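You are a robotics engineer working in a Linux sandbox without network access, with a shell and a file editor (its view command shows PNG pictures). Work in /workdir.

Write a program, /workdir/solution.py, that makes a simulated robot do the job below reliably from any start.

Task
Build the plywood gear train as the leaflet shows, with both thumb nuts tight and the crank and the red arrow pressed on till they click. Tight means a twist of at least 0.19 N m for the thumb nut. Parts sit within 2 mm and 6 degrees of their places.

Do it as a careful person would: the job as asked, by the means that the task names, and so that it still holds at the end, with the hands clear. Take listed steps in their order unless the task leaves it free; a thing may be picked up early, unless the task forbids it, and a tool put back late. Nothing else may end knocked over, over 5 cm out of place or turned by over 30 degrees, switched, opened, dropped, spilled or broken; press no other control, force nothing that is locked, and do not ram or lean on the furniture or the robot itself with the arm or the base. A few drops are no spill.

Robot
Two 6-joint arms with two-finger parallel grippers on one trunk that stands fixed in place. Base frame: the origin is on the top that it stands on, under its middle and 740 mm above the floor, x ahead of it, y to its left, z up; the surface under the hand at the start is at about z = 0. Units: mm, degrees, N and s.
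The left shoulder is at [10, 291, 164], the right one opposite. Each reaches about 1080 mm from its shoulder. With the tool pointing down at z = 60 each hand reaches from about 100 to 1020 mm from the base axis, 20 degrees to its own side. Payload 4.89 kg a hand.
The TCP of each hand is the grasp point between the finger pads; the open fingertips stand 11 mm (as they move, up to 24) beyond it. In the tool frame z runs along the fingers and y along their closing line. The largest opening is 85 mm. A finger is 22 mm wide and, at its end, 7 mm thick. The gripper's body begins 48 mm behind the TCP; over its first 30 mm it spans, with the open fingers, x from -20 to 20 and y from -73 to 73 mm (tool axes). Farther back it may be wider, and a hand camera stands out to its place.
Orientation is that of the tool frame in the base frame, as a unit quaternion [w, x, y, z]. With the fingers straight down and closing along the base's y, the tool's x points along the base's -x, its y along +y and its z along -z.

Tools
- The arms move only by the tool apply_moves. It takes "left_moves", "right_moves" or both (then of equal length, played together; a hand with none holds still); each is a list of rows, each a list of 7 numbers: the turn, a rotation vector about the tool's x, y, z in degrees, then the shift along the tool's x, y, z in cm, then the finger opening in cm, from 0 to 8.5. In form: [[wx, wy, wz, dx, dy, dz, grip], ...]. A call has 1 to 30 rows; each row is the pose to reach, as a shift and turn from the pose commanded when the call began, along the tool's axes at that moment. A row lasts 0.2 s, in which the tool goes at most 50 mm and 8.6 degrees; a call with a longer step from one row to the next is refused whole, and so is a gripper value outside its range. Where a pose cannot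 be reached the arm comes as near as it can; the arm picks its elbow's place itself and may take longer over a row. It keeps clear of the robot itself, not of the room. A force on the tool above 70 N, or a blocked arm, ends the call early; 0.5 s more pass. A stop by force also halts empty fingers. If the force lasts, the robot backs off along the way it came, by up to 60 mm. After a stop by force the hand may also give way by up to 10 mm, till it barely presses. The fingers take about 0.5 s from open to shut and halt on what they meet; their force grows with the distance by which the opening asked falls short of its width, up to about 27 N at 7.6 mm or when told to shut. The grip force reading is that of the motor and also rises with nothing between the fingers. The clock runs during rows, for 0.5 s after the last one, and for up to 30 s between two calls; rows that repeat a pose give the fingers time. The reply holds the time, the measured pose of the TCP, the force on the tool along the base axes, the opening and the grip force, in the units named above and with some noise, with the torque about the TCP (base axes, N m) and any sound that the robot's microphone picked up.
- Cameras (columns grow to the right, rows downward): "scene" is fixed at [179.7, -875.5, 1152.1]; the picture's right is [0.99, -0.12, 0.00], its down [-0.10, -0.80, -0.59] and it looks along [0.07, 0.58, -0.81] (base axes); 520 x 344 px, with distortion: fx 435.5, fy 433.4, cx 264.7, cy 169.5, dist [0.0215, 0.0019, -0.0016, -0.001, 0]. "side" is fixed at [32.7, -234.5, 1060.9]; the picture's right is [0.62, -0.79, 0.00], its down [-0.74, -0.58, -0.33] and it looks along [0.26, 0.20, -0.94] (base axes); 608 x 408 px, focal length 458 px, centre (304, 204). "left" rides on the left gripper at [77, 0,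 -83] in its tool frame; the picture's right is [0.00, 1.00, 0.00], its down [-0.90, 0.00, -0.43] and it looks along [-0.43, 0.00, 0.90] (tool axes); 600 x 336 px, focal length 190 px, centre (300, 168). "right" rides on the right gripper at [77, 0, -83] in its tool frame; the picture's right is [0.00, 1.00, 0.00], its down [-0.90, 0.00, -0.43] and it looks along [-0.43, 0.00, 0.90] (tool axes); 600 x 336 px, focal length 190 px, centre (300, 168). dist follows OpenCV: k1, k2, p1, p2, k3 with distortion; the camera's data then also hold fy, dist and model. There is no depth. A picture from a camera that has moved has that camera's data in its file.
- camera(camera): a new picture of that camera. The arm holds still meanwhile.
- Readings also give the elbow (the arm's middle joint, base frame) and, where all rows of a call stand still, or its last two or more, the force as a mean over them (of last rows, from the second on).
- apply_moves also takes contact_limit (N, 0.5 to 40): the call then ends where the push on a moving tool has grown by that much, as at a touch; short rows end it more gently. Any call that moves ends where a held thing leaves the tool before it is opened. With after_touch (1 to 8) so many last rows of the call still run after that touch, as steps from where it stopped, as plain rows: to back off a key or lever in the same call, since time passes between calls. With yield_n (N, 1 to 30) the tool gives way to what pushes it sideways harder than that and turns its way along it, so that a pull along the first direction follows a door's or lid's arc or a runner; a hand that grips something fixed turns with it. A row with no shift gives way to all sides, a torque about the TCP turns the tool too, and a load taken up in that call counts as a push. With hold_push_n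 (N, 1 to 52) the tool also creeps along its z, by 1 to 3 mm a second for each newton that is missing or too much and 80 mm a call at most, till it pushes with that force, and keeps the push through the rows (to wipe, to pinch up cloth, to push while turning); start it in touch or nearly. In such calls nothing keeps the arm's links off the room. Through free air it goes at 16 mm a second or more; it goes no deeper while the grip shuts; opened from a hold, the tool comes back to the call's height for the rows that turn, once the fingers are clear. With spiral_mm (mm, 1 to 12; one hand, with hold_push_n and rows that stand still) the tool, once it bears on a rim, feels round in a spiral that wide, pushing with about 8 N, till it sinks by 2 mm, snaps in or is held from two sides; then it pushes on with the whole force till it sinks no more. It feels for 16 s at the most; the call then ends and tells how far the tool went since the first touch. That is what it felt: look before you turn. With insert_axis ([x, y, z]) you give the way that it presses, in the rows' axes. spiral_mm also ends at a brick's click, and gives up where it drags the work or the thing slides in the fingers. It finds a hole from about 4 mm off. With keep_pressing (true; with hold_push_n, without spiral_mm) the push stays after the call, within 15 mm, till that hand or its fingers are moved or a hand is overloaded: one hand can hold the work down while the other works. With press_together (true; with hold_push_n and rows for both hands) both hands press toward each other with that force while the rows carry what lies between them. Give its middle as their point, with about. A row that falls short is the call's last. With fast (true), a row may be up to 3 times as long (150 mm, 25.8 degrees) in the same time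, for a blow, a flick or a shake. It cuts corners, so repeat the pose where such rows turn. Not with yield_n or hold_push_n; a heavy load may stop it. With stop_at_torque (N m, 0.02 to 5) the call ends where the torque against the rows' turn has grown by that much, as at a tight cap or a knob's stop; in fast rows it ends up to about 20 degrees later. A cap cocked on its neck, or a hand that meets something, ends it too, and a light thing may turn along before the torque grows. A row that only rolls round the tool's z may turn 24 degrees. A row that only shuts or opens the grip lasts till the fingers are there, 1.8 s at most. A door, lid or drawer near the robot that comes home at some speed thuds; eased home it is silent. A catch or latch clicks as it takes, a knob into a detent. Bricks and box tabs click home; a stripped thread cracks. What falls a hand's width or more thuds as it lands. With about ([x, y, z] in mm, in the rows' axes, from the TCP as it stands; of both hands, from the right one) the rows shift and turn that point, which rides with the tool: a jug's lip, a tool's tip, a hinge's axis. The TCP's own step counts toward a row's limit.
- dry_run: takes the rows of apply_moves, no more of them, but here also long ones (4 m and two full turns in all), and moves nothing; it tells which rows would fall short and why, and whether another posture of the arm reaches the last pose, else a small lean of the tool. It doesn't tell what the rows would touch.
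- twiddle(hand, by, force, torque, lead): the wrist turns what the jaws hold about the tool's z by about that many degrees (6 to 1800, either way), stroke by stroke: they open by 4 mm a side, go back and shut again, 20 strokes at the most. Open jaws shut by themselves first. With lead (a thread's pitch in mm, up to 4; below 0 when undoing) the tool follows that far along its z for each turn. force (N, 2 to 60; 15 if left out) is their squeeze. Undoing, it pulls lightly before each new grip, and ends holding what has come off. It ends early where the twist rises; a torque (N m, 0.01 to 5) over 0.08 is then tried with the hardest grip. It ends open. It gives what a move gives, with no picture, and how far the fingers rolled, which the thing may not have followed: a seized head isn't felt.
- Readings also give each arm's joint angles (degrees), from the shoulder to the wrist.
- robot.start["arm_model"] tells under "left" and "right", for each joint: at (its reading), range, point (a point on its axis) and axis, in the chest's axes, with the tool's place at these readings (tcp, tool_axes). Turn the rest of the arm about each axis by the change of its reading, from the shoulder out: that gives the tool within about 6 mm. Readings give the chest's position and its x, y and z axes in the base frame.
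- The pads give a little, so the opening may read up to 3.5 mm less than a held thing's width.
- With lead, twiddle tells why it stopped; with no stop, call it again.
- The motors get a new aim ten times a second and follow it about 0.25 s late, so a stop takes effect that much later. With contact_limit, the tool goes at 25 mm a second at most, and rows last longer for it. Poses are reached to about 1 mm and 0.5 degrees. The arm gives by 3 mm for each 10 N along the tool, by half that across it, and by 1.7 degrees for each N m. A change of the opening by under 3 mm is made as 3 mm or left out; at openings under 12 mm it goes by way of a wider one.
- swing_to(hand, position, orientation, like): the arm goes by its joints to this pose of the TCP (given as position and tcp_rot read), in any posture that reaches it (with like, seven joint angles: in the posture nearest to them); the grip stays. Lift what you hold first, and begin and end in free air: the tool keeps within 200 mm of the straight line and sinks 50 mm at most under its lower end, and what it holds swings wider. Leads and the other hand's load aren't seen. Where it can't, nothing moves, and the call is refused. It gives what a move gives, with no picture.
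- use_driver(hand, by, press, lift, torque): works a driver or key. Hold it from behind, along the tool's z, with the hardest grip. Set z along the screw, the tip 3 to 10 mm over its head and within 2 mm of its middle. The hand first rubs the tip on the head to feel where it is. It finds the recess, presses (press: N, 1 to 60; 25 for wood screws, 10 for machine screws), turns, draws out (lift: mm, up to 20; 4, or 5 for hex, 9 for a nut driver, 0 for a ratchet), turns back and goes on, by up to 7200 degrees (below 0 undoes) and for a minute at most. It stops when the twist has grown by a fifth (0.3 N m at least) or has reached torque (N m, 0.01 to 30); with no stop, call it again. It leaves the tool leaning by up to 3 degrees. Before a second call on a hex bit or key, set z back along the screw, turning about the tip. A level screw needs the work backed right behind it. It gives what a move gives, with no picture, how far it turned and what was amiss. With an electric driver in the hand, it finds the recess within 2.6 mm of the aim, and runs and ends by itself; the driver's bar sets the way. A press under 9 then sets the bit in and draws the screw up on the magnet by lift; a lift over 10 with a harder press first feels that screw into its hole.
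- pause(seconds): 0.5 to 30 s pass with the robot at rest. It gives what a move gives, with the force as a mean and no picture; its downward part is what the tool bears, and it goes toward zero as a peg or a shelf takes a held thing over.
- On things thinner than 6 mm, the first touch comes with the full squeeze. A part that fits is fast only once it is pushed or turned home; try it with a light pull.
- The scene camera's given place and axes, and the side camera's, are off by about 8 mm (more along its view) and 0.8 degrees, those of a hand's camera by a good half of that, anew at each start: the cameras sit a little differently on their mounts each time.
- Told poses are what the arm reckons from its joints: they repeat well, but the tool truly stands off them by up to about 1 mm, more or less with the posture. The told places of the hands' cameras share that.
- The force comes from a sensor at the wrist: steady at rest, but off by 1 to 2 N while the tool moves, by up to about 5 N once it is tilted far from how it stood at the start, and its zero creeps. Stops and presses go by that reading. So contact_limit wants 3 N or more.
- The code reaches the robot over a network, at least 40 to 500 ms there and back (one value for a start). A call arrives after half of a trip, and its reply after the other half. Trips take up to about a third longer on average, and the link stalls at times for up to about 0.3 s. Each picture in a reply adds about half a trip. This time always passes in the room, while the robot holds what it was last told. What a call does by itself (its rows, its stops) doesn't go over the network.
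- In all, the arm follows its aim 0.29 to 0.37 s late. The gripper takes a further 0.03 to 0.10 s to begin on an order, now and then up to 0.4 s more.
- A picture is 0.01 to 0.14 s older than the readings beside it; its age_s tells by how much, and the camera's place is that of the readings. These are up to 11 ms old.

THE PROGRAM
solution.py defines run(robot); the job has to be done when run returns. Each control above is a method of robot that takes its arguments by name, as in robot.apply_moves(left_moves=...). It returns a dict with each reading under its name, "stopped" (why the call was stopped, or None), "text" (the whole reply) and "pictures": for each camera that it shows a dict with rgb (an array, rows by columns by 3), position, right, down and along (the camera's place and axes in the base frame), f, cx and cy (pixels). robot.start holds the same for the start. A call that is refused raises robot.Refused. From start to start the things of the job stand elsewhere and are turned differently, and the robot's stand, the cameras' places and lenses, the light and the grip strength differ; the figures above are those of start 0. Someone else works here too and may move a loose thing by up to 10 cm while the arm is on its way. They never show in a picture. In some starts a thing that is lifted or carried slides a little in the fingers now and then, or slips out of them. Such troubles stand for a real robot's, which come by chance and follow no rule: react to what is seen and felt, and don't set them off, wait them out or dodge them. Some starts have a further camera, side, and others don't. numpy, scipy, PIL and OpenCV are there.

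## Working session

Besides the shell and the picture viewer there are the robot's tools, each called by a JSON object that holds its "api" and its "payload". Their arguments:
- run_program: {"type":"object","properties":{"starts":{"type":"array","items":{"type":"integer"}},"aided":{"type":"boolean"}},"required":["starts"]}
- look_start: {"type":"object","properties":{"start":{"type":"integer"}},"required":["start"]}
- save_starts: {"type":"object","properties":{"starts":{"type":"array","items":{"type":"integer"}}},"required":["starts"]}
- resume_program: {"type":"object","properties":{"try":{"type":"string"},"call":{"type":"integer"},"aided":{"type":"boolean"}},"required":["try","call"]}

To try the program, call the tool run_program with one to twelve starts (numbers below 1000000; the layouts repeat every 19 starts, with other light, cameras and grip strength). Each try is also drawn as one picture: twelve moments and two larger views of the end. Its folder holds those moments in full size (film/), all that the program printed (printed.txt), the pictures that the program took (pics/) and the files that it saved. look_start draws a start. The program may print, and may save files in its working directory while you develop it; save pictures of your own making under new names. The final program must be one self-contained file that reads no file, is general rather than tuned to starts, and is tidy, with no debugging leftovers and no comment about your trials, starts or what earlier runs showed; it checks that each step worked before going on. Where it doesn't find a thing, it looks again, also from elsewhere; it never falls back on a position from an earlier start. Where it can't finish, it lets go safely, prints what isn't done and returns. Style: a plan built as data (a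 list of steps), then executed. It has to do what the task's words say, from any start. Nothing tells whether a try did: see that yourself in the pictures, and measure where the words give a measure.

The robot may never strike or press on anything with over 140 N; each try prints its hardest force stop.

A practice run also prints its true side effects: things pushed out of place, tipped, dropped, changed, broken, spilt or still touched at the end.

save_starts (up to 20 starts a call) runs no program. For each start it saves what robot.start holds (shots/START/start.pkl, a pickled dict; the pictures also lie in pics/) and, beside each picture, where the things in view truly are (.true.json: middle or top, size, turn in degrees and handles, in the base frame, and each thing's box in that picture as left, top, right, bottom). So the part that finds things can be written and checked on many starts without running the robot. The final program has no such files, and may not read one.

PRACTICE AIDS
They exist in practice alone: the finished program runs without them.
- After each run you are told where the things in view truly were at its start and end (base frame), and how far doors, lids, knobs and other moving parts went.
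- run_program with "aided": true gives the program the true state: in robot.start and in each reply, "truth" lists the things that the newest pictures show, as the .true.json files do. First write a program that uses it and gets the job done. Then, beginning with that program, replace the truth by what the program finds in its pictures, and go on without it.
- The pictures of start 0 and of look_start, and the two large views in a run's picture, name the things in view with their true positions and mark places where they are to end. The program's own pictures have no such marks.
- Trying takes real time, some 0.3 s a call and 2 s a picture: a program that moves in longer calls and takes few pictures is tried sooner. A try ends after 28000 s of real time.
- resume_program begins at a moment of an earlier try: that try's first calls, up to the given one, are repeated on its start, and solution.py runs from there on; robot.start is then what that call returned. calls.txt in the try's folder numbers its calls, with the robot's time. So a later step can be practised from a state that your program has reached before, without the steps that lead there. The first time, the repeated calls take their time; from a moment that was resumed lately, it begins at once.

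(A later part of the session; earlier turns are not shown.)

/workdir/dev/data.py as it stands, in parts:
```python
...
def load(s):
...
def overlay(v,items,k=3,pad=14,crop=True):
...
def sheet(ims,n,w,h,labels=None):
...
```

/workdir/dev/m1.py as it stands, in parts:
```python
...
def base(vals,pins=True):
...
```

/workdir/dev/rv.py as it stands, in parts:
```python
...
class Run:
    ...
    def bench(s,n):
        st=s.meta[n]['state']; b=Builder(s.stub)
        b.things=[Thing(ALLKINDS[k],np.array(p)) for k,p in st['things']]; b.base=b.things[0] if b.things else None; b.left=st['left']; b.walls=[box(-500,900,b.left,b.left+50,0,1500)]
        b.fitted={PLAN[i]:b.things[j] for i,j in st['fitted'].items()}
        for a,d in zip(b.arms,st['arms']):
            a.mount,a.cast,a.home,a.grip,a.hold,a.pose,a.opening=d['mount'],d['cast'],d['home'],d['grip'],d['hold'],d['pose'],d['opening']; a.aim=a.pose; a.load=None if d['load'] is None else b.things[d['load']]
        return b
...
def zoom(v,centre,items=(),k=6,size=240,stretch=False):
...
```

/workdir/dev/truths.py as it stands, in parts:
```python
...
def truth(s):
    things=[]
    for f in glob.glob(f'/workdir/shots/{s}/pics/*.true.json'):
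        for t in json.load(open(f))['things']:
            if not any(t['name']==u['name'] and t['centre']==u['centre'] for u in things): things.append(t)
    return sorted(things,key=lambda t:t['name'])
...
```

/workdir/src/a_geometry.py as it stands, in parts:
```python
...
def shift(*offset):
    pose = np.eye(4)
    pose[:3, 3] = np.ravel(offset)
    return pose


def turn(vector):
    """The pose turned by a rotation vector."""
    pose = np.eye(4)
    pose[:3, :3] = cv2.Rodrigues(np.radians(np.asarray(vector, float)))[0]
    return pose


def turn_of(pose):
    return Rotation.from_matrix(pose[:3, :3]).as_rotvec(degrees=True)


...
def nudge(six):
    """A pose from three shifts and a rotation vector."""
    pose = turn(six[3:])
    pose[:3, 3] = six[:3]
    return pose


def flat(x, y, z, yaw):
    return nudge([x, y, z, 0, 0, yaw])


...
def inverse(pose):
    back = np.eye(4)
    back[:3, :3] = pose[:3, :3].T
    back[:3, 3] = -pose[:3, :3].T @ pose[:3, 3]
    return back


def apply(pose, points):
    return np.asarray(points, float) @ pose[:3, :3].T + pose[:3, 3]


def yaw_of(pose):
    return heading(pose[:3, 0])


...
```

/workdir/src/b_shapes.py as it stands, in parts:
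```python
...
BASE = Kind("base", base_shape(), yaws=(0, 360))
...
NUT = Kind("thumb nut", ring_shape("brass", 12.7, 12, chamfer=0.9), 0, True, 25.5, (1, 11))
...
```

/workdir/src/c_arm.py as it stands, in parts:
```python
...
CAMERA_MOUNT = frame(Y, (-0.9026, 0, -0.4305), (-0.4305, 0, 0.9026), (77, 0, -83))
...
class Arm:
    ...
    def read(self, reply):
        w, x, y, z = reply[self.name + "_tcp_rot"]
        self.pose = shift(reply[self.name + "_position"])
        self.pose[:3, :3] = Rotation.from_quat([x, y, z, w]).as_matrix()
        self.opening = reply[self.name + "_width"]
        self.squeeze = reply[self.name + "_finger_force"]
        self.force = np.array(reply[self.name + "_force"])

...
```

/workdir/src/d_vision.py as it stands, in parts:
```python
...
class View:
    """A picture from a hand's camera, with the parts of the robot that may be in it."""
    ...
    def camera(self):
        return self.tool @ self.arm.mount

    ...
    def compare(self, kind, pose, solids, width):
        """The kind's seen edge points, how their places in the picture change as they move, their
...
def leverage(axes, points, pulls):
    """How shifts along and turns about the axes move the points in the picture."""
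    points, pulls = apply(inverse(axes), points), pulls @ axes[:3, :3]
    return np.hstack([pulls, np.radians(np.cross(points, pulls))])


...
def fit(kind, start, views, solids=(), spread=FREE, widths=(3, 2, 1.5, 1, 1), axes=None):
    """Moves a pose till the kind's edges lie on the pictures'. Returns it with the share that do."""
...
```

View /workdir/v/q1.png

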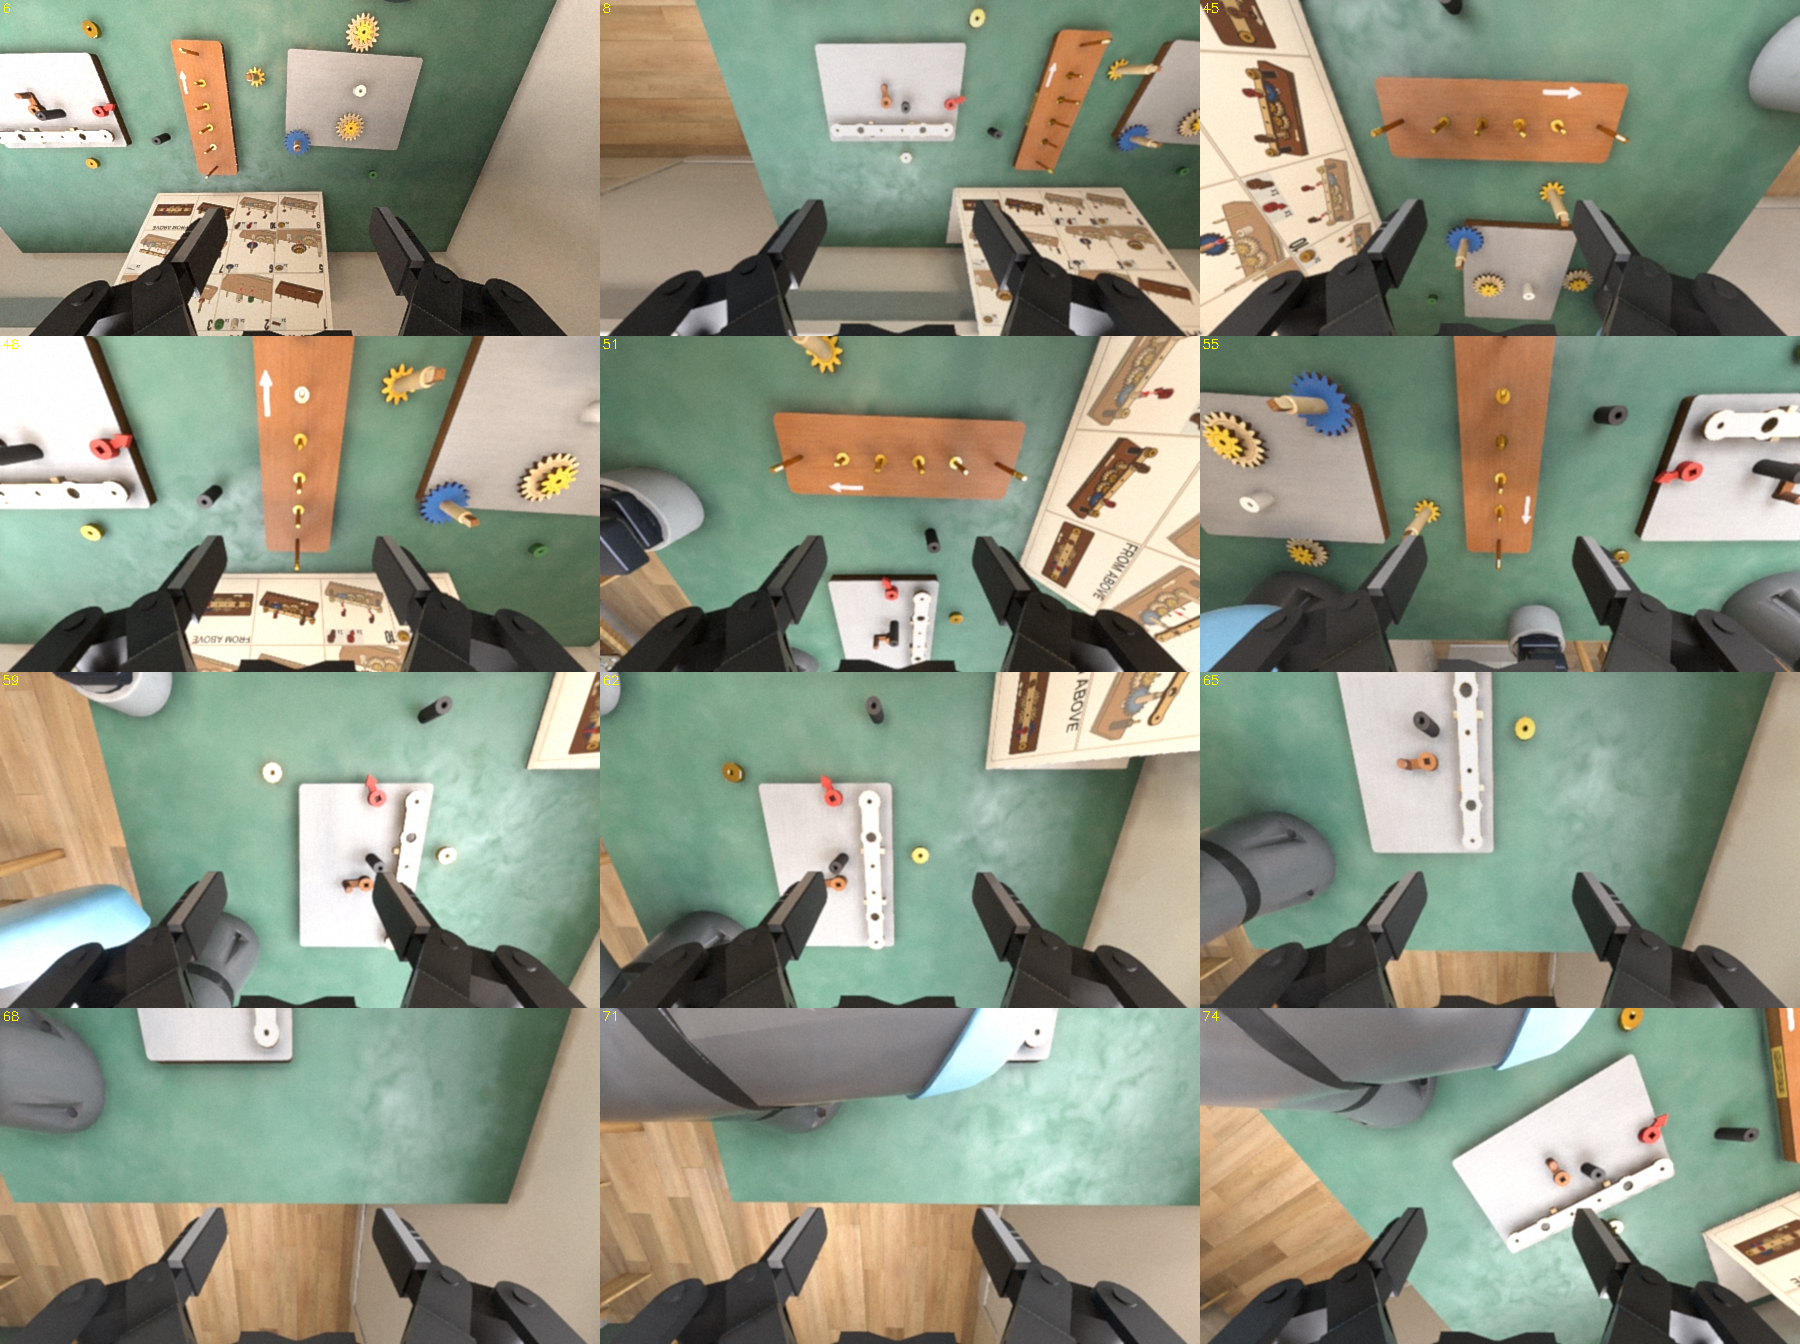

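```bash
cd /workdir && export OMP_NUM_THREADS=1 OPENBLAS_NUM_THREADS=1 && cat > dev/q2.py <<'E'
exec(open('/workdir/dev/rv.py').read())
import multiprocessing as mp
np.set_printoptions(precision=2,suppress=True,linewidth=200)
def calibrate2(arms, pose, views):
    stiffness = np.diag(1 / np.square([30, 30, 20] + [4, 4, 6, 0.5, 0.5, 0.5] * 2))
    change, start = np.zeros(15), pose
    for width in (8, 8, 6, 5, 4, 3, 2, 1.5, 1, 1, 1):
        normal, right_side, support = stiffness.copy(), -stiffness @ change, {arm: [] for arm in arms}
        for view in views:
            points, pulls, offsets, trust = view.compare(BASE, pose, [], width)
            rows = np.hstack([leverage(shift(pose[:3, 3]), points, pulls)[:, [0, 1, 5]],
                              *(-leverage(view.camera, points, pulls) * (view.arm is arm) for arm in arms)])
            normal += rows.T * trust @ rows
            right_side += rows.T @ (trust * offsets)
            support[view.arm].extend(trust)
        change += np.linalg.solve(normal, right_side)
        pose = shift(*change[:2], 0) @ start @ turn(change[2] * Z)
        for arm, six in zip(arms, change[3:].reshape(2, 6)):
            arm.mount = CAMERA_MOUNT @ nudge(six)
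    return pose, [np.mean(s) for s in support.values()], change
def one(name):
    r=Run(name); ns=[n for n,m in r.meta.items() if 'survey' in m['tag']]
    b=r.bench(ns[2]); V=[r.view(n,b) for n in ns]; last=[n for n in r.meta if n>ns[-1]][0]; c=r.bench(last)
    t=[t for t in truth(int(name.split('start')[1])%19) if t['name']=='gear train base'][0]
    out=name+' true %s %s\n'%(t['centre'][:2],t['yaw'])
    out+='  old '+str(c.base.pose[:2,3])+' %.2f '%yaw_of(c.base.pose)+' '.join(str(np.r_[(inverse(CAMERA_MOUNT)@a.mount)[:3,3],turn_of(inverse(CAMERA_MOUNT)@a.mount)]) for a in c.arms)
    p,s,ch=calibrate2(b.arms,b.base.pose,V)
    out+='\n  new '+str(p[:2,3])+' %.2f '%yaw_of(p)+str(ch[3:9])+' '+str(ch[9:])+' '+str(np.array(s))+' '+str(np.array([v.compare(BASE,p,[],1)[3].mean() if len(v.compare(BASE,p,[],1)[3])>50 else -1 for v in V]).round(1).tolist())
    return out
if __name__=='__main__':
    names=[os.path.basename(os.path.dirname(f)) for f in sorted(glob.glob('/workdir/runs/01[24]_*/spy.pkl'))]
    with mp.Pool(2) as P:
        for t in P.imap(one,names): print(t,flush=True)
E
python dev/q2.py
```

```text
012_start21 true [231.0, 34.0] 176.0
  old [230.77  33.66] 175.82 [ 1.65 -1.38 -0.7  -0.24  0.33 -0.23] [-2.69  1.41 -5.78 -0.61  0.31  0.02]
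  new [230.67  33.98] 175.85 [ 1.74 -0.75 -0.46 -0.06  0.31 -0.25] [-2.94  1.45 -6.   -0.6   0.37  0.03] [0.57 0.54] [0.6, 0.6, 0.6, 0.5, 0.5, 0.5, 0.6, 0.6, -1.0, -1.0, -1.0, 0.6, 0.5, 0.6, 0.5, 0.5, -1.0, -1.0, -1.0, -1.0, -1.0, 0.6]
012_start23 true [327.0, 146.0] -92.0
  old [326.58 146.1 ] -92.48 [-1.15 -0.44  4.57 -0.02 -0.04 -0.09] [-3.45  3.08  0.87 -0.1  -0.59  0.24]
  new [326.53 146.3 ] -92.43 [-1.06 -0.74  4.52 -0.09 -0.07 -0.07] [-3.37  2.81  0.75 -0.16 -0.6   0.23] [0.57 0.49] [0.5, 0.5, 0.6, 0.6, 0.6, 0.6, 0.6, 0.7, -1.0, -1.0, -1.0, 0.5, 0.5, 0.5, 0.5, 0.5, 0.5, 0.5, -1.0, -1.0, -1.0, -1.0]
012_start29 true [295.0, 71.0] 33.0
  old [295.23  70.43] 33.45 [-1.29  0.08  5.17 -0.1   0.1  -0.09] [ 0.14  3.58  1.49  0.47 -0.18 -0.14]
  new [295.4   70.57] 33.43 [-1.18 -0.04  5.16 -0.12  0.07 -0.08] [ 0.09  3.51  1.44  0.45 -0.18 -0.11] [0.55 0.51] [0.6, 0.5, 0.6, 0.6, 0.5, 0.5, 0.5, 0.6, -1.0, -1.0, -1.0, 0.6, 0.5, 0.5, 0.5, 0.5, -1.0, -1.0, -1.0, -1.0, -1.0, 0.5]multiprocessing.pool.RemoteTraceback: 
"""
Traceback (most recent call last):
  File "/workdir/dev/q2.py", line 23, in one
    b=r.bench(ns[2]); V=[r.view(n,b) for n in ns]; last=[n for n in r.meta if n>ns[-1]][0]; c=r.bench(last)
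                                                        ~~~~~~~~~~~~~~~~~~~~~~~~~~~~~~~^^^
IndexError: list index out of range
"""

The above exception was the direct cause of the following exception:

Traceback (most recent call last):
  File "/workdir/dev/q2.py", line 33, in <module>
    for t in P.imap(one,names): print(t,flush=True)
             ~~~~~~^^^^^^^^^^^
IndexError: list index out of range
```

```bash
cd /workdir && export OMP_NUM_THREADS=1 OPENBLAS_NUM_THREADS=1 && sed -i 's/last=\[n for n in r.meta if n>ns\[-1\]\]\[0\]/last=([n for n in r.meta if n>ns[-1]]+[ns[-1]])[0]/; s/runs\/01\[24\]_\*/runs\/01[24]_start[35]*/' dev/q2.py && python dev/q2.py
```

```text
012_start32 true [320.0, 95.0] -90.0
  old [319.94  94.68] -89.95 [-3.86  2.86 -2.45 -0.46  0.1   0.22] [0. 0. 0. 0. 0. 0.]
  new [319.9   94.34] -90.02 [-3.83  3.2  -2.45 -0.37  0.08  0.24] [ 0.61 -2.53 10.78 -0.23  0.39 -0.68] [0.6  0.58] [0.6, 0.6, 0.6, 0.6, 0.6, 0.6, 0.6, 0.6, -1.0, -1.0, -1.0, 0.6, 0.6, 0.6, 0.6, 0.5, 0.5, 0.6, -1.0, -1.0, -1.0]
012_start35 true [324.0, 62.0] -2.0
  old [323.98  62.52] -1.78 [-5.14 -0.58 -0.98 -0.03  0.18  0.23] [-2.37  0.05 -3.41  0.01 -0.12 -0.61]
  new [323.89  62.76] -1.71 [-5.08 -0.52 -1.04 -0.    0.16  0.21] [-2.59 -0.04 -3.31  0.   -0.05 -0.63] [0.6  0.55] [0.6, 0.6, 0.6, 0.6, 0.5, 0.6, 0.7, 0.6, -1.0, -1.0, -1.0, 0.6, 0.5, 0.6, 0.5, 0.6, -1.0, -1.0, -1.0, -1.0, -1.0, 0.6]
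012_start37 true [287.0, -57.0] 67.0
  old [287.29 -56.48] 67.04 [-2.02  0.4   1.92  0.02 -0.81  0.2 ] [ 2.88  0.73  2.1  -0.19  0.19 -0.47]
  new [287.59 -56.54] 66.99 [-1.91  0.18  1.93 -0.03 -0.85  0.26] [ 2.78  0.81  2.11 -0.18  0.21 -0.43] [0.56 0.49] [0.6, 0.5, 0.6, 0.5, 0.5, 0.5, 0.6, 0.6, -1.0, -1.0, -1.0, 0.7, 0.4, 0.5, 0.5, 0.5, 0.5, 0.5, -1.0, -1.0, -1.0, 0.2]
014_start39 true [308.0, 38.0] -87.0
  old [307.71  37.74] -87.18 [ 0.78 -4.02  1.88 -0.66 -0.47  0.03] [ 1.35 -3.72 -8.63 -0.14  0.   -0.39]
  new [307.93  37.44] -87.28 [ 0.45 -3.98  1.8  -0.66 -0.39  0.06] [ 1.6  -3.72 -8.56 -0.14 -0.06 -0.35] [0.59 0.56] [0.6, 0.6, 0.6, 0.5, 0.6, 0.5, 0.6, 0.7, -1.0, -1.0, -1.0, 0.6, 0.5, 0.5, 0.6, 0.6, 0.6, 0.6, -1.0, -1.0, -1.0, 0.6]
014_start51 true [320.0, 95.0] -90.0
  old [320.33  95.38] -90.06 [ 6.03  2.76 -5.75  0.22  0.2  -0.13] [ 2.36 -0.67  1.57 -0.01  0.31  0.18]
  new [320.32  95.45] -90.02 [ 5.99  2.16 -5.88  0.08  0.21 -0.13] [ 2.52 -0.3   1.63  0.09  0.29  0.13] [0.55 0.6 ] [0.5, 0.6, 0.5, 0.5, 0.5, 0.5, 0.6, 0.6, -1.0, -1.0, -1.0, 0.6, 0.6, 0.6, 0.6, 0.6, 0.7, 0.6, -1.0, -1.0, -1.0, -1.0]
014_start54 true [324.0, 62.0] -2.0
  old [322.83  62.3 ] 1.19 [ 0.72 -0.09  4.26  0.49  0.11  0.36] [-2.98  3.7   8.21 -0.32  1.21 -2.62]
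  new [322.98  62.63] -1.77 [0.82 0.15 4.31 0.57 0.08 0.36] [-2.73  4.16  7.96 -0.2   0.49  0.28] [0.57 0.35] [0.6, 0.1, 0.5, 0.6, 0.5, 0.5, 0.6, 0.6, -1.0, -1.0, -1.0, 0.6, 0.3, 0.5, 0.5, 0.4, -1.0, -1.0, -1.0, -1.0, -1.0, 0.1]
014_start56 true [287.0, -57.0] 67.0
  old [286.47 -56.3 ] 67.19 [-2.86 -3.55 -5.38 -0.35 -0.25  0.  ] [-0.14  1.62 -3.29  0.08  0.01  0.15]
  new [286.78 -56.21] 67.08 [-2.61 -3.59 -5.36 -0.36 -0.31  0.04] [-0.2   1.54 -3.3   0.07  0.    0.23] [0.55 0.55] [0.6, 0.6, 0.5, 0.5, 0.6, 0.5, 0.6, 0.6, -1.0, -1.0, 0.5, 0.7, 0.5, 0.6, 0.5, 0.6, 0.6, 0.6, -1.0, -1.0, -1.0, 0.1]
```

```bash
cd /workdir && export OMP_NUM_THREADS=1 OPENBLAS_NUM_THREADS=1 && ls runs/014_start54/pics | head -8; cat runs/014_start54/pics/002_right.json 2>/dev/null| cut -c1-700; python - <<'E'
import glob,json,collections,pickle
c=collections.Counter()
for f in glob.glob('/workdir/runs/*/pics/*.json')+glob.glob('/workdir/shots/*/pics/*.json'):
    if 'true' in f or not('left' in f or 'right' in f): continue
    d=json.load(open(f)); c[tuple(sorted(d))]+=1
print(c)
for f in sorted(glob.glob('/workdir/runs/01[24]*/spy.pkl')):
    d=pickle.load(open(f,'rb')); print(f,{(m['cam'],m['f'],tuple(m['centre'])) for m in d['views']})
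E
cat > dev/q3.py <<'E'
exec(open('/workdir/dev/q2.py').read().split('def one')[0])
r=Run('014_start54'); ns=[n for n,m in r.meta.items() if 'survey' in m['tag']]
b=r.bench(ns[2]); V=[r.view(n,b) for n in ns]
p,s,ch=calibrate2(b.arms,b.base.pose,V)
R=[v for v in V if v.n in(8,45,48,51,55,74)]
cv2.imwrite('v/q1.png',sheet([overlay(v,[(BASE,p)],3) for v in R],3,620,500,[v.n for v in R]))
E
python dev/q3.py
```

```text
000_left.json
000_left.png
000_right.json
000_right.png
000_scene.json
000_scene.png
000_side.json
000_side.png
Counter({('age_s', 'along', 'cx', 'cy', 'down', 'f', 'position', 'right'): 1526})
/workdir/runs/012_start21/spy.pkl {('right', 189.7, (np.float64(299.5), np.float64(167.5))), ('left', 189.7, (np.float64(299.5), np.float64(167.5)))}
/workdir/runs/012_start23/spy.pkl {('right', 189.7, (np.float64(299.5), np.float64(167.5))), ('left', 189.7, (np.float64(299.5), np.float64(167.5)))}
/workdir/runs/012_start29/spy.pkl {('right', 189.7, (np.float64(299.5), np.float64(167.5))), ('left', 189.7, (np.float64(299.5), np.float64(167.5)))}
/workdir/runs/012_start32/spy.pkl {('right', 189.7, (np.float64(299.5), np.float64(167.5))), ('left', 189.7, (np.float64(299.5), np.float64(167.5)))}
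/workdir/runs/012_start35/spy.pkl {('right', 189.7, (np.float64(299.5), np.float64(167.5))), ('left', 189.7, (np.float64(299.5), np.float64(167.5)))}
/workdir/runs/012_start37/spy.pkl {('right', 189.7, (np.float64(299.5), np.float64(167.5))), ('left', 189.7, (np.float64(299.5), np.float64(167.5)))}
/workdir/runs/014_start39/spy.pkl {('right', 189.7, (np.float64(299.5), np.float64(167.5))), ('left', 189.7, (np.float64(299.5), np.float64(167.5)))}
/workdir/runs/014_start51/spy.pkl {('right', 189.7, (np.float64(299.5), np.float64(167.5))), ('left', 189.7, (np.float64(299.5), np.float64(167.5)))}
/workdir/runs/014_start54/spy.pkl {('right', 189.7, (np.float64(299.5), np.float64(167.5))), ('left', 189.7, (np.float64(299.5), np.float64(167.5)))}
/workdir/runs/014_start56/spy.pkl {('right', 189.7, (np.float64(299.5), np.float64(167.5))), ('left', 189.7, (np.float64(299.5), np.float64(167.5)))}
```

View /workdir/v/q1.png

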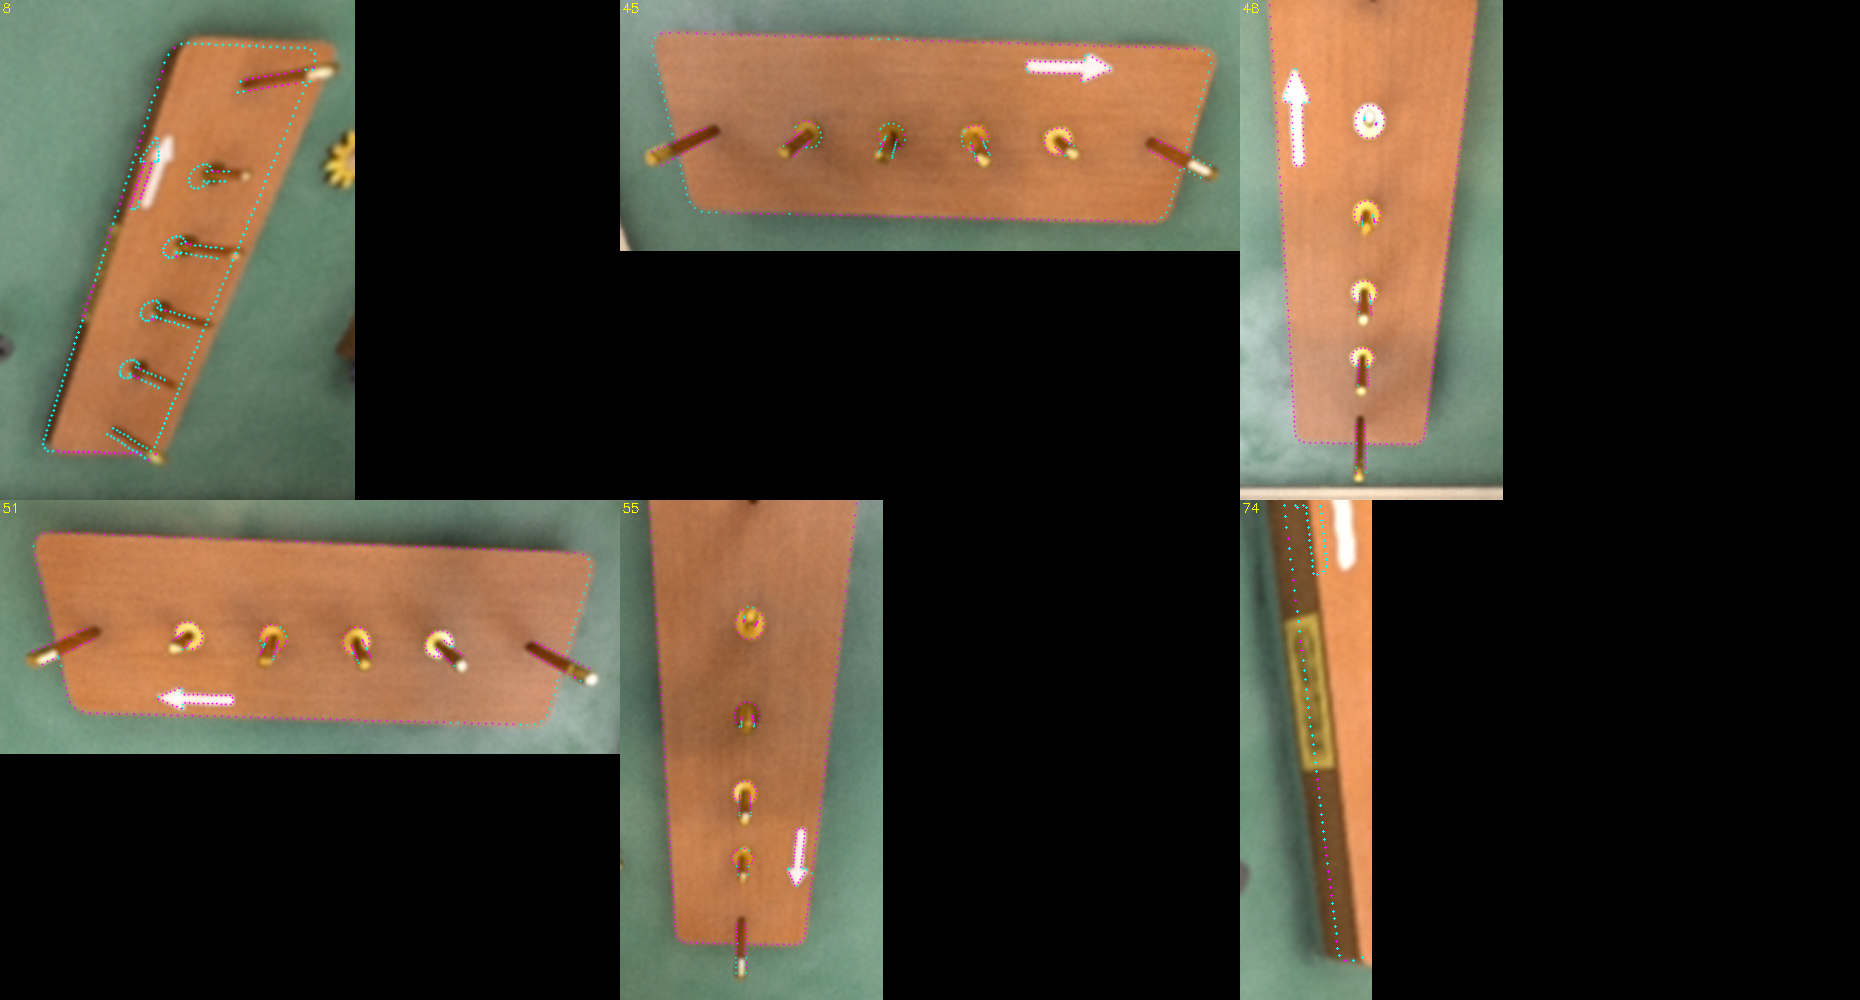

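```bash
cd /workdir && export OMP_NUM_THREADS=1 OPENBLAS_NUM_THREADS=1 && cat runs/014_start54/pics/00[1-3]_right.json | tr -d ' \n' | cut -c1-600; echo; cat > dev/q4.py <<'E'
exec(open('/workdir/dev/rv.py').read())
import multiprocessing as mp
np.set_printoptions(precision=2,suppress=True,linewidth=200)
def pixels(self,local):
    xy=local[..., :2] / np.maximum(local[..., 2:], 1e-3); L=getattr(self.arm,'lens',np.zeros(4)); r2=np.minimum((xy**2).sum(-1,keepdims=True),5)
    return xy*(1+L[0]/100+L[1]/100*r2)*self.f+self.centre+L[2:]
View.pixels=pixels
def calibrate2(arms, pose, views,sp=(3,3,3,3)):
    stiffness = np.diag(1 / np.square([30, 30, 20] + [4, 4, 6, 0.5, 0.5, 0.5,*sp] * 2))
    change, start = np.zeros(23), pose
    for width in (8, 8, 8,6,6, 5, 4, 3, 2, 1.5, 1, 1, 1):
        normal, right_side, support = stiffness.copy(), -stiffness @ change, {arm: [] for arm in arms}
        for view in views:
            points, pulls, offsets, trust = view.compare(BASE, pose, [], width)
            local=apply(inverse(view.camera),points); pl=pulls@view.camera[:3,:3]; xy=local[:,:2]/local[:,2:]
            radial=(pl[:,:2]*local[:,:2]).sum(1)/100; nrm=pl[:,:2]*local[:,2:]/view.f
            rows = np.hstack([leverage(shift(pose[:3, 3]), points, pulls)[:, [0, 1, 5]],
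                              *(np.column_stack([-leverage(view.camera, points, pulls),radial,radial*(xy**2).sum(1),nrm]) * (view.arm is arm) for arm in arms)])
            normal += rows.T * trust @ rows
            right_side += rows.T @ (trust * offsets)
            support[view.arm].extend(trust)
        change += np.linalg.solve(normal, right_side)
        pose = shift(*change[:2], 0) @ start @ turn(change[2] * Z)
        for arm, six in zip(arms, change[3:].reshape(2, 10)):
            arm.mount = CAMERA_MOUNT @ nudge(six[:6]); arm.lens=six[6:]
    return pose, [np.mean(s) for s in support.values()], change
def one(name):
    r=Run(name); ns=[n for n,m in r.meta.items() if 'survey' in m['tag']]
    b=r.bench(ns[2]); V=[r.view(n,b) for n in ns]
    p,s,ch=calibrate2(b.arms,b.base.pose,V)
    return name+' '+str(p[:2,3])+' %.2f '%yaw_of(p)+str(np.array(s))+'\n   '+str(ch[3:13])+' '+str(ch[13:])
if __name__=='__main__':
    names=[os.path.basename(os.path.dirname(f)) for f in sorted(glob.glob('/workdir/runs/01[24]_start*/spy.pkl'))]
    with mp.Pool(2) as P:
        for t in P.imap(one,names): print(t,flush=True)
E
python dev/q4.py
```

```text
012_start21 [230.66  33.99] 175.88 [0.57 0.54]
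   [ 1.75 -0.66 -0.17 -0.09  0.31 -0.25 -0.18  0.03  0.02  0.17] [-3.18  1.09 -5.51 -0.38  0.37 -0.01 -0.15  0.15 -0.21 -1.06]
012_start23 [326.54 146.32] -92.41 [0.57 0.49]
   [-1.03 -0.4   3.36 -0.12 -0.08 -0.07  0.49 -0.03  0.    0.35] [-3.81  2.77  0.43  0.01 -0.54  0.22  0.21  0.11 -0.2  -0.64]
012_start29 [295.4   70.57] 33.41 [0.56 0.51]
   [-0.9   0.02  5.42 -0.08  0.07 -0.07 -0.15  0.07  0.24 -0.12] [-0.04  3.38  1.47  0.47 -0.21 -0.1   0.09 -0.08 -0.21 -0.16]
012_start32 [319.91  94.36] -90.01 [0.61 0.58]
   [-3.65  3.52 -3.3  -0.46  0.06  0.24  0.26  0.07  0.07  0.55] [ 0.35 -2.68 10.37  0.04  0.39 -0.7   0.39 -0.06 -0.26 -1.05]
012_start35 [323.85  62.76] -1.73 [0.6  0.57]
   [-4.99 -0.73 -0.2  -0.01  0.21  0.22 -0.33 -0.06  0.27 -0.13] [-2.58  0.18 -2.21  0.07 -0.15 -0.62 -0.53 -0.01 -0.32 -0.07]
012_start37 [287.59 -56.55] 66.98 [0.57 0.49]
   [-1.46  0.14  2.15  0.03 -0.82  0.27 -0.08  0.04  0.51 -0.26] [ 2.65  1.29  1.16 -0.23  0.23 -0.42  0.33  0.03 -0.03  0.55]
014_start39 [307.93  37.44] -87.27 [0.59 0.56]
   [ 0.22 -3.87  1.38 -0.66 -0.44  0.06  0.18 -0.01 -0.39  0.11] [ 1.65 -3.62 -8.69 -0.27 -0.04 -0.35 -0.01  0.    0.1   0.51]
014_start51 [320.33  95.43] -90.01 [0.55 0.6 ]
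   [ 5.87  1.92 -5.24  0.15  0.28 -0.12 -0.14 -0.21  0.16 -0.38] [ 2.13  0.08  0.52 -0.03  0.34  0.14  0.41 -0.   -0.17  0.69]
014_start54 [322.93  62.64] -1.80 [0.58 0.44]
   [ 0.79 -0.04  5.22  0.61  0.06  0.38 -0.48  0.13 -0.09 -0.31] [ 0.64  2.89  2.11 -1.56 -0.37 -0.02  3.19 -2.28 -0.2   3.73]
014_start56 [286.77 -56.22] 67.07 [0.55 0.55]
   [-2.3  -3.77 -4.84 -0.19 -0.33  0.06 -0.18  0.14  0.19 -0.73] [-0.08  1.48 -3.08  0.    0.    0.23 -0.09 -0.11  0.11  0.17]cat: 'runs/014_start54/pics/00[1-3]_right.json': No such file or directory
```

```bash
cd /workdir && ls runs/014_start54/pics | sed -n 9,16p; ls runs/014_start54/pics/*.json | wc -l; for f in runs/014_start54/pics/000_*.json; do echo $f; cat $f | tr -d ' \n' | cut -c1-600; echo; done; head -3 runs/014_start54/calls.txt; python - <<'E'
import pickle
st=pickle.load(open('/workdir/shots/16/start.pkl','rb'))
for k,p in st['pictures'].items(): print(k,{a:b for a,b in p.items() if a!='rgb'})
E
```

```text
007_left.json
007_left.png
009_right.json
009_right.png
014_left.json
014_left.png
018_left.json
018_left.png
84
runs/014_start54/pics/000_left.json
{"position":[489.7,357.5,329.9],"right":[-0.002,1.0,-0.0003],"down":[0.9041,0.0019,0.4273],"along":[0.4273,0.0005,-0.9041],"f":189.7,"cx":300.0,"cy":168.0,"age_s":0.035}

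runs/014_start54/pics/000_right.json
{"position":[477.4,-76.6,430.3],"right":[-0.0024,1.0,0.0008],"down":[0.9036,0.0019,0.4284],"along":[0.4284,0.0018,-0.9036],"f":189.7,"cx":300.0,"cy":168.0,"age_s":0.032}

runs/014_start54/pics/000_scene.json
{"position":[692.2,-604.7,718.5],"right":[0.81,0.5864,0.0],"down":[0.403,-0.5567,-0.7264],"along":[-0.426,0.5884,-0.6872],"f":394.8,"cx":264.7,"cy":169.5,"fy":392.9,"dist":[0.0215,0.0019,-0.0016,-0.001,0],"model":"radial","age_s":0.095}

runs/014_start54/pics/000_side.json
{"position":[41.5,-114.8,1085.0],"right":[0.7468,-0.6651,0.0],"down":[-0.6228,-0.6993,-0.3509],"along":[0.2334,0.262,-0.9364],"f":457.8,"cx":304.0,"cy":204.0,"age_s":0.103}

1 1.4 s apply_moves
2 2.4 s apply_moves
3 4.7 s apply_moves
scene {'position': array([   5.6, -757.8,  668.3]), 'right': array([ 0.9513, -0.3083,  0.    ]), 'down': array([-0.188 , -0.58  , -0.7926]), 'along': array([ 0.2444,  0.754 , -0.6097]), 'f': 461.5, 'cx': 264.7, 'cy': 169.5, 'fy': 459.3, 'dist': array([ 0.0215,  0.0019, -0.0016, -0.001 ,  0.    ]), 'model': 'radial', 'age_s': 0.095}
right {'position': array([ 468.2, -132.5,  360.6]), 'right': array([-1.5e-03,  1.0e+00, -1.0e-04]), 'down': array([0.9031, 0.0014, 0.4296]), 'along': array([ 4.296e-01,  6.000e-04, -9.031e-01]), 'f': 189.7, 'cx': 300.0, 'cy': 168.0, 'age_s': 0.095}
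left {'position': array([486.6, 390.8, 427.6]), 'right': array([1.e-04, 1.e+00, 1.e-04]), 'down': array([ 9.038e-01, -1.000e-04,  4.280e-01]), 'along': array([ 0.428 ,  0.    , -0.9038]), 'f': 189.7, 'cx': 300.0, 'cy': 168.0, 'age_s': 0.113}
side {'position': array([  380.7, -1433.6,  1051.8]), 'right': array([0.998 , 0.0636, 0.    ]), 'down': array([ 0.0351, -0.5507, -0.834 ]), 'along': array([-0.0531,  0.8323, -0.5518]), 'f': 560.5, 'cx': 304.0, 'cy': 204.0, 'age_s': 0.12}
```

{"api": "save_starts", "payload": {"starts": [54]}}

```text
shots/54: start.pkl, pics/000_scene.true.json, pics/000_right.true.json, pics/000_left.true.json, pics/000_side.true.json
```

```bash
cd /workdir && export OMP_NUM_THREADS=1 OPENBLAS_NUM_THREADS=1 && cat > dev/q5.py <<'E'
exec(open('/workdir/dev/q4.py').read().split('def one')[0])
r=Run('014_start54'); ns=[n for n,m in r.meta.items() if 'survey' in m['tag']]
b=r.bench(ns[2]); V=[r.view(n,b) for n in ns]; P=flat(322.95,62.63,0,-1.8); R=[v for v in V if v.n in(8,45,48,51,55,59,74)]
rng=np.random.default_rng(0)
for v in R:
    best=max((fit(BASE,P@nudge(rng.normal(0,1,6)*(6,6,6,1,1,1)),[v],[],(30,30,30,3,3,3),(8,6,5,4,3,2,1.5,1,1)) for _ in range(8)),key=lambda x:x[1])
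    d=inverse(v.camera)@P@inverse(best[0])@v.camera
    print(v.n,round(best[1],2),d[:3,3],turn_of(d))
for i in range(6):
    for a in b.arms: a.mount=CAMERA_MOUNT; a.lens=np.zeros(4)
    p,s,ch=calibrate2(b.arms,P@flat(*rng.normal(0,3,2),0,0),[v for v in V if v.n in (6,12,15,18,22,8,45,48,51,55,74)],sp=[(.01,.01,.01,.01),(3,.01,.01,.01),(.01,3,.01,.01),(3,3,.01,.01),(5,5,5,5),(.01,.01,5,5)][i]); print(np.array(s),ch[13:],[round(v.compare(BASE,p,[],1)[3].mean(),2) for v in R])
E
python dev/q5.py 2>&1 | sed 's/np.float64//g'
```

```text
/workdir/dev/q5.py:11: RuntimeWarning: Mean of empty slice.
  p,s,ch=calibrate2(b.arms,P@flat(*rng.normal(0,3,2),0,0),[v for v in V if v.n in (6,12,15,18,22,8,45,48,51,55,74)],sp=[(.01,.01,.01,.01),(3,.01,.01,.01),(.01,3,.01,.01),(3,3,.01,.01),(5,5,5,5),(.01,.01,5,5)][i]); print(np.array(s),ch[13:],[round(v.compare(BASE,p,[],1)[3].mean(),2) for v in R])
numpy/_core/_methods.py:144: RuntimeWarning: invalid value encountered in scalar divide
  ret = ret.dtype.type(ret / rcount)
8 0.54 [2.54 3.88 8.  ] [-0.43 -0.65 -0.24]
45 0.48 [0.14 3.55 9.22] [-0.3  -0.31 -0.06]
48 0.57 [1.44 1.67 9.07] [-0.7  -0.47 -0.07]
51 0.56 [0.82 3.05 9.1 ] [-0.29 -0.37 -0.01]
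55 0.53 [1.96 2.85 9.25] [-0.37 -0.69 -0.22]
59 0.0 [-17.07  -3.42   9.98] [0.43 1.66 0.66]
74 0.44 [-49.29   9.71  49.49] [3.43 6.3  1.46]
[0.56 0.41] [ 0.67  4.51  9.14  0.01 -0.29 -0.23  0.   -0.    0.   -0.  ] [(0.25), (0.42), (0.5), (0.53), (0.5), (nan), (0.18)]
[0.57 0.41] [-1.44  2.81  1.49 -0.43  0.23 -0.15  3.78 -0.    0.    0.  ] [(0.48), (0.39), (0.47), (0.46), (0.48), (nan), (0.15)]
[0.57 0.42] [ 2.76  0.52 10.89 -0.96 -0.86 -0.13  0.   -2.38  0.    0.  ] [(0.33), (0.4), (0.52), (0.44), (0.47), (nan), (0.27)]
[0.57 0.43] [ 1.14  0.39  5.21 -1.   -0.39 -0.23  2.58 -2.23  0.    0.  ] [(0.35), (0.4), (0.51), (0.45), (0.48), (nan), (0.29)]
[0.57 0.39] [ 0.72  2.13 -0.76 -2.4  -0.25  0.    5.04 -3.9   0.26  6.53] [(0.32), (0.36), (0.49), (0.44), (0.47), (nan), (0.17)]
[0.57 0.42] [ 2.59  2.86  9.07 -0.24 -0.09  0.01  0.   -0.    2.62 -0.6 ] [(0.41), (0.38), (0.48), (0.5), (0.47), (nan), (0.09)]
```

```bash
cd /workdir && export OMP_NUM_THREADS=1 OPENBLAS_NUM_THREADS=1 && cat > dev/q2.py <<'E'
exec(open('/workdir/dev/rv.py').read())
import multiprocessing as mp
np.set_printoptions(precision=2,suppress=True,linewidth=200)
def calibrate2(arms, pose, close, far):
    stiffness = np.diag(1 / np.square([30, 30, 20] + [4, 4, 6, 0.5, 0.5, 0.3] * 2))
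    change, start = np.zeros(15), pose
    stages = [(close, width) for width in (10, 10, 8, 8, 6, 5, 4, 3, 2, 1.5)] + [(close + far, width) for width in (3, 2, 2, 1.5, 1, 1)]
    for views, width in stages:
        normal, right_side, support = stiffness.copy(), -stiffness @ change, {arm: [] for arm in arms}
        for view in views:
            points, pulls, offsets, trust = view.compare(BASE, pose, [], width)
            rows = np.hstack([leverage(shift(pose[:3, 3]), points, pulls)[:, [0, 1, 5]],
                              *(-leverage(view.camera, points, pulls) * (view.arm is arm) for arm in arms)])
            normal += rows.T * trust @ rows / width ** 2
            right_side += rows.T @ (trust * offsets) / width ** 2
            support[view.arm].extend(trust)
        change += np.linalg.solve(normal, right_side)
        pose = shift(*change[:2], 0) @ start @ turn(change[2] * Z)
        for arm, six in zip(arms, change[3:].reshape(2, 6)):
            arm.mount = CAMERA_MOUNT @ nudge(six)
    return pose, [np.mean(s) for s in support.values()], change
def one(name):
    r=Run(name); ns=[n for n,m in r.meta.items() if 'survey' in m['tag'] and 'scan' not in m['tag']]
    b=r.bench(ns[2]); V=[r.view(n,b) for n in ns]; out=name; rng=np.random.default_rng(0); P=b.base.pose
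    for i in range(3):
        for a in b.arms: a.mount=CAMERA_MOUNT
        p,s,ch=calibrate2(b.arms,P@flat(*rng.normal(0,4*(i>0),2),0,rng.normal(0,1.*(i>0))),V[2:],V[:2])
        out+='\n   '+str(p[:2,3])+' %.2f '%yaw_of(p)+str(ch[3:9].round(1))+' '+str(ch[9:].round(1))+' '+str(np.array(s))+' min %.2f'%min(v.compare(BASE,p,[],1)[3].mean() for v in V)
    return out
if __name__=='__main__':
    names=[os.path.basename(os.path.dirname(f)) for f in sorted(glob.glob('/workdir/runs/01[24]_start*/spy.pkl'))]
    with mp.Pool(2) as P:
        for t in P.imap(one,names): print(t,flush=True)
E
python dev/q2.py; tail -5 runs/012_start32/log.txt | cut -c1-300
```

```text
012_start21
   [230.71  33.99] 175.76 [ 2.1 -1.1 -0.6 -0.2  0.2 -0.1] [-2.9  1.7 -6.  -0.5  0.4  0.1] [0.55 0.53] min 0.45
   [230.71  33.99] 175.76 [ 2.1 -1.1 -0.6 -0.2  0.2 -0.1] [-2.9  1.7 -6.  -0.5  0.4  0.1] [0.55 0.53] min 0.45
   [230.71  33.99] 175.76 [ 2.1 -1.1 -0.6 -0.2  0.2 -0.1] [-2.9  1.7 -6.  -0.5  0.4  0.1] [0.55 0.53] min 0.45
012_start23
   [326.56 146.34] -92.44 [-1.4 -1.   4.6 -0.1  0.   0. ] [-3.4  2.6  0.8 -0.2 -0.6  0.2] [0.56 0.49] min 0.47
   [326.56 146.34] -92.44 [-1.4 -1.   4.6 -0.1  0.   0. ] [-3.4  2.6  0.8 -0.2 -0.6  0.2] [0.56 0.49] min 0.47
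   [326.56 146.34] -92.44 [-1.4 -1.   4.6 -0.1  0.   0. ] [-3.4  2.6  0.8 -0.2 -0.6  0.2] [0.56 0.49] min 0.47
012_start29
   [295.42  70.57] 33.42 [-1.   0.   5.1 -0.1  0.  -0.1] [ 0.   3.2  1.5  0.4 -0.2 -0.1] [0.55 0.5 ] min 0.47
   [295.42  70.57] 33.42 [-1.   0.   5.1 -0.1  0.  -0.1] [ 0.   3.2  1.5  0.4 -0.2 -0.1] [0.55 0.5 ] min 0.47
   [295.42  70.57] 33.42 [-1.   0.   5.1 -0.1  0.  -0.1] [ 0.   3.2  1.5  0.4 -0.2 -0.1] [0.55 0.5 ] min 0.47
012_start32
   [319.92  94.26] -90.11 [-3.9  3.  -2.6 -0.4  0.1  0.4] [ 0.7 -2.2 10.9 -0.1  0.4 -0.6] [0.59 0.59] min 0.52
   [319.92  94.26] -90.11 [-3.9  3.  -2.6 -0.4  0.1  0.4] [ 0.7 -2.2 10.9 -0.1  0.4 -0.6] [0.59 0.59] min 0.52
   [319.92  94.26] -90.11 [-3.9  3.  -2.5 -0.4  0.1  0.4] [ 0.7 -2.2 10.9 -0.1  0.4 -0.6] [0.59 0.59] min 0.52
012_start35
   [323.88  62.73] -1.70 [-4.9 -0.4 -0.9  0.   0.1  0.2] [-2.7  0.3 -3.4  0.1 -0.  -0.6] [0.57 0.56] min 0.49
   [323.88  62.73] -1.70 [-4.9 -0.4 -0.9  0.   0.1  0.2] [-2.7  0.3 -3.4  0.1 -0.  -0.6] [0.57 0.56] min 0.49
   [323.88  62.73] -1.70 [-4.9 -0.4 -0.9  0.   0.1  0.2] [-2.7  0.2 -3.4  0.1 -0.  -0.6] [0.57 0.56] min 0.49
012_start37
   [287.57 -56.61] 66.97 [-1.7 -0.1  1.9 -0.1 -0.9  0.3] [ 2.9  0.8  2.1 -0.2  0.2 -0.4] [0.56 0.5 ] min 0.46
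   [287.57 -56.61] 66.97 [-1.7 -0.1  1.9 -0.1 -0.9  0.3] [ 2.9  0.8  2.1 -0.2  0.2 -0.4] [0.56 0.5 ] min 0.46
   [287.57 -56.61] 66.97 [-1.7 -0.1  1.9 -0.1 -0.9  0.3] [ 2.9  0.8  2.1 -0.2  0.2 -0.4] [0.56 0.5 ] min 0.46
014_start39
   [307.92  37.43] -87.27 [ 0.3 -3.8  1.7 -0.6 -0.3  0. ] [ 1.7 -3.4 -8.6 -0.1 -0.1 -0.3] [0.56 0.55] min 0.49
   [307.92  37.43] -87.27 [ 0.3 -3.8  1.7 -0.6 -0.3  0. ] [ 1.7 -3.4 -8.6 -0.1 -0.1 -0.3] [0.56 0.55] min 0.49
   [307.92  37.43] -87.27 [ 0.3 -3.8  1.7 -0.6 -0.3  0. ] [ 1.7 -3.4 -8.6 -0.1 -0.1 -0.3] [0.56 0.55] min 0.49
014_start51
   [320.33  95.37] -90.01 [ 6.   2.  -5.6  0.   0.2 -0.1] [ 2.5 -0.4  1.6  0.1  0.3  0.1] [0.54 0.6 ] min 0.52
   [320.33  95.37] -90.01 [ 6.   2.  -5.6  0.   0.2 -0.1] [ 2.5 -0.4  1.6  0.1  0.3  0.1] [0.54 0.6 ] min 0.52
   [320.33  95.37] -90.01 [ 6.   2.  -5.6  0.   0.2 -0.1] [ 2.5 -0.4  1.6  0.1  0.3  0.1] [0.54 0.6 ] min 0.52
014_start54
   [322.99  62.58] -1.77 [1.1 0.5 4.2 0.6 0.  0.3] [ 1.3  2.9  8.3 -0.5 -0.5 -0.1] [0.56 0.51] min 0.43
   [322.99  62.58] -1.77 [1.1 0.5 4.2 0.6 0.  0.3] [ 1.3  2.9  8.3 -0.5 -0.5 -0.1] [0.56 0.51] min 0.43
   [322.99  62.58] -1.77 [1.1 0.5 4.2 0.6 0.  0.3] [ 1.3  2.9  8.3 -0.5 -0.5 -0.1] [0.56 0.51] min 0.43
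014_start56
   [286.76 -56.2 ] 67.15 [-2.6 -3.1 -5.4 -0.2 -0.3 -0. ] [-0.3  1.4 -3.3  0.   0.   0.2] [0.54 0.57] min 0.51
   [286.76 -56.2 ] 67.15 [-2.6 -3.1 -5.4 -0.2 -0.3 -0. ] [-0.3  1.4 -3.3  0.   0.   0.2] [0.54 0.57] min 0.51
   [286.76 -56.2 ] 67.15 [-2.6 -3.1 -5.4 -0.2 -0.3 -0. ] [-0.3  1.4 -3.3  0.   0.   0.2] [0.54 0.57] min 0.51
    ~~~~~~~~~~~^^^^^^^^^^
  File "solution.py", line 1146, in follow
    raise Trouble(f"the {arm.name} hand did not arrive ({reply['stopped'] or 'out of reach'})")
<run_path>.Trouble: the right hand did not arrive (out of reach)
END clock 136.0 cpu 3
```

```bash
cd /workdir && export OMP_NUM_THREADS=1 OPENBLAS_NUM_THREADS=1 && cat > dev/q6.py <<'E'
exec(open('/workdir/dev/rv.py').read())
ims=[];lab=[]
for name in('014_start51','014_start56','009_start23','013_start29','013_start37'):
    if not os.path.exists('/workdir/runs/%s/spy.pkl'%name): continue
    r=Run(name)
    for n,m in r.meta.items():
        st=m['state']; a=st['arms'][m['cam']=='right']
        if a['load'] is not None and st['things'][a['load']][0]=='thumb nut':
            v=r.view(n); p=v.tool@a['hold']; ims.append(zoom(v,apply(p,NUT.middle),[(NUT,p)] if len(ims)%2==0 else [],k=6,size=380)); lab.append('%s %d'%(name,n))
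print(len(ims)); cv2.imwrite('v/q1.png',sheet(ims[:12],4,380,380,lab))
E
python dev/q6.py; grep -a -A12 "=== step 9\|=== step 10" runs/014_start56/log.txt | grep -a "load\|spot" | cut -c1-200
```

```text
7
 spot 301 True thumb nut c[ 182.54 -270.24    5.93] yaw 5.5 tilt 180.0 ~err[-0.5 -0.2 -0.1] yaw -165 tilt 0
 load 312 sup 0.51 d [-3.   0.3  4.7] [ 0.1  0.5 -0.5] thumb nut c[ 245.2  -154.41  110.92] yaw -97.3 tilt 179.3 ~err[ 1.2  4.6 -3.1] yaw 98 tilt 0
 spot 335 True thumb nut c[ 207.93 -390.49    5.94] yaw -164.4 tilt 0.0 ~err[-0.1  0.5 -0.1] yaw -168 tilt 0
 load 345 sup 0.66 d [ 0.6  0.1 -0. ] [ 0.  -0.   0.3] thumb nut c[ 320.37 -255.65  111.96] yaw -75.3 tilt 0.4 ~err[-0.6  0.3 -0. ] yaw -77 tilt 0
```

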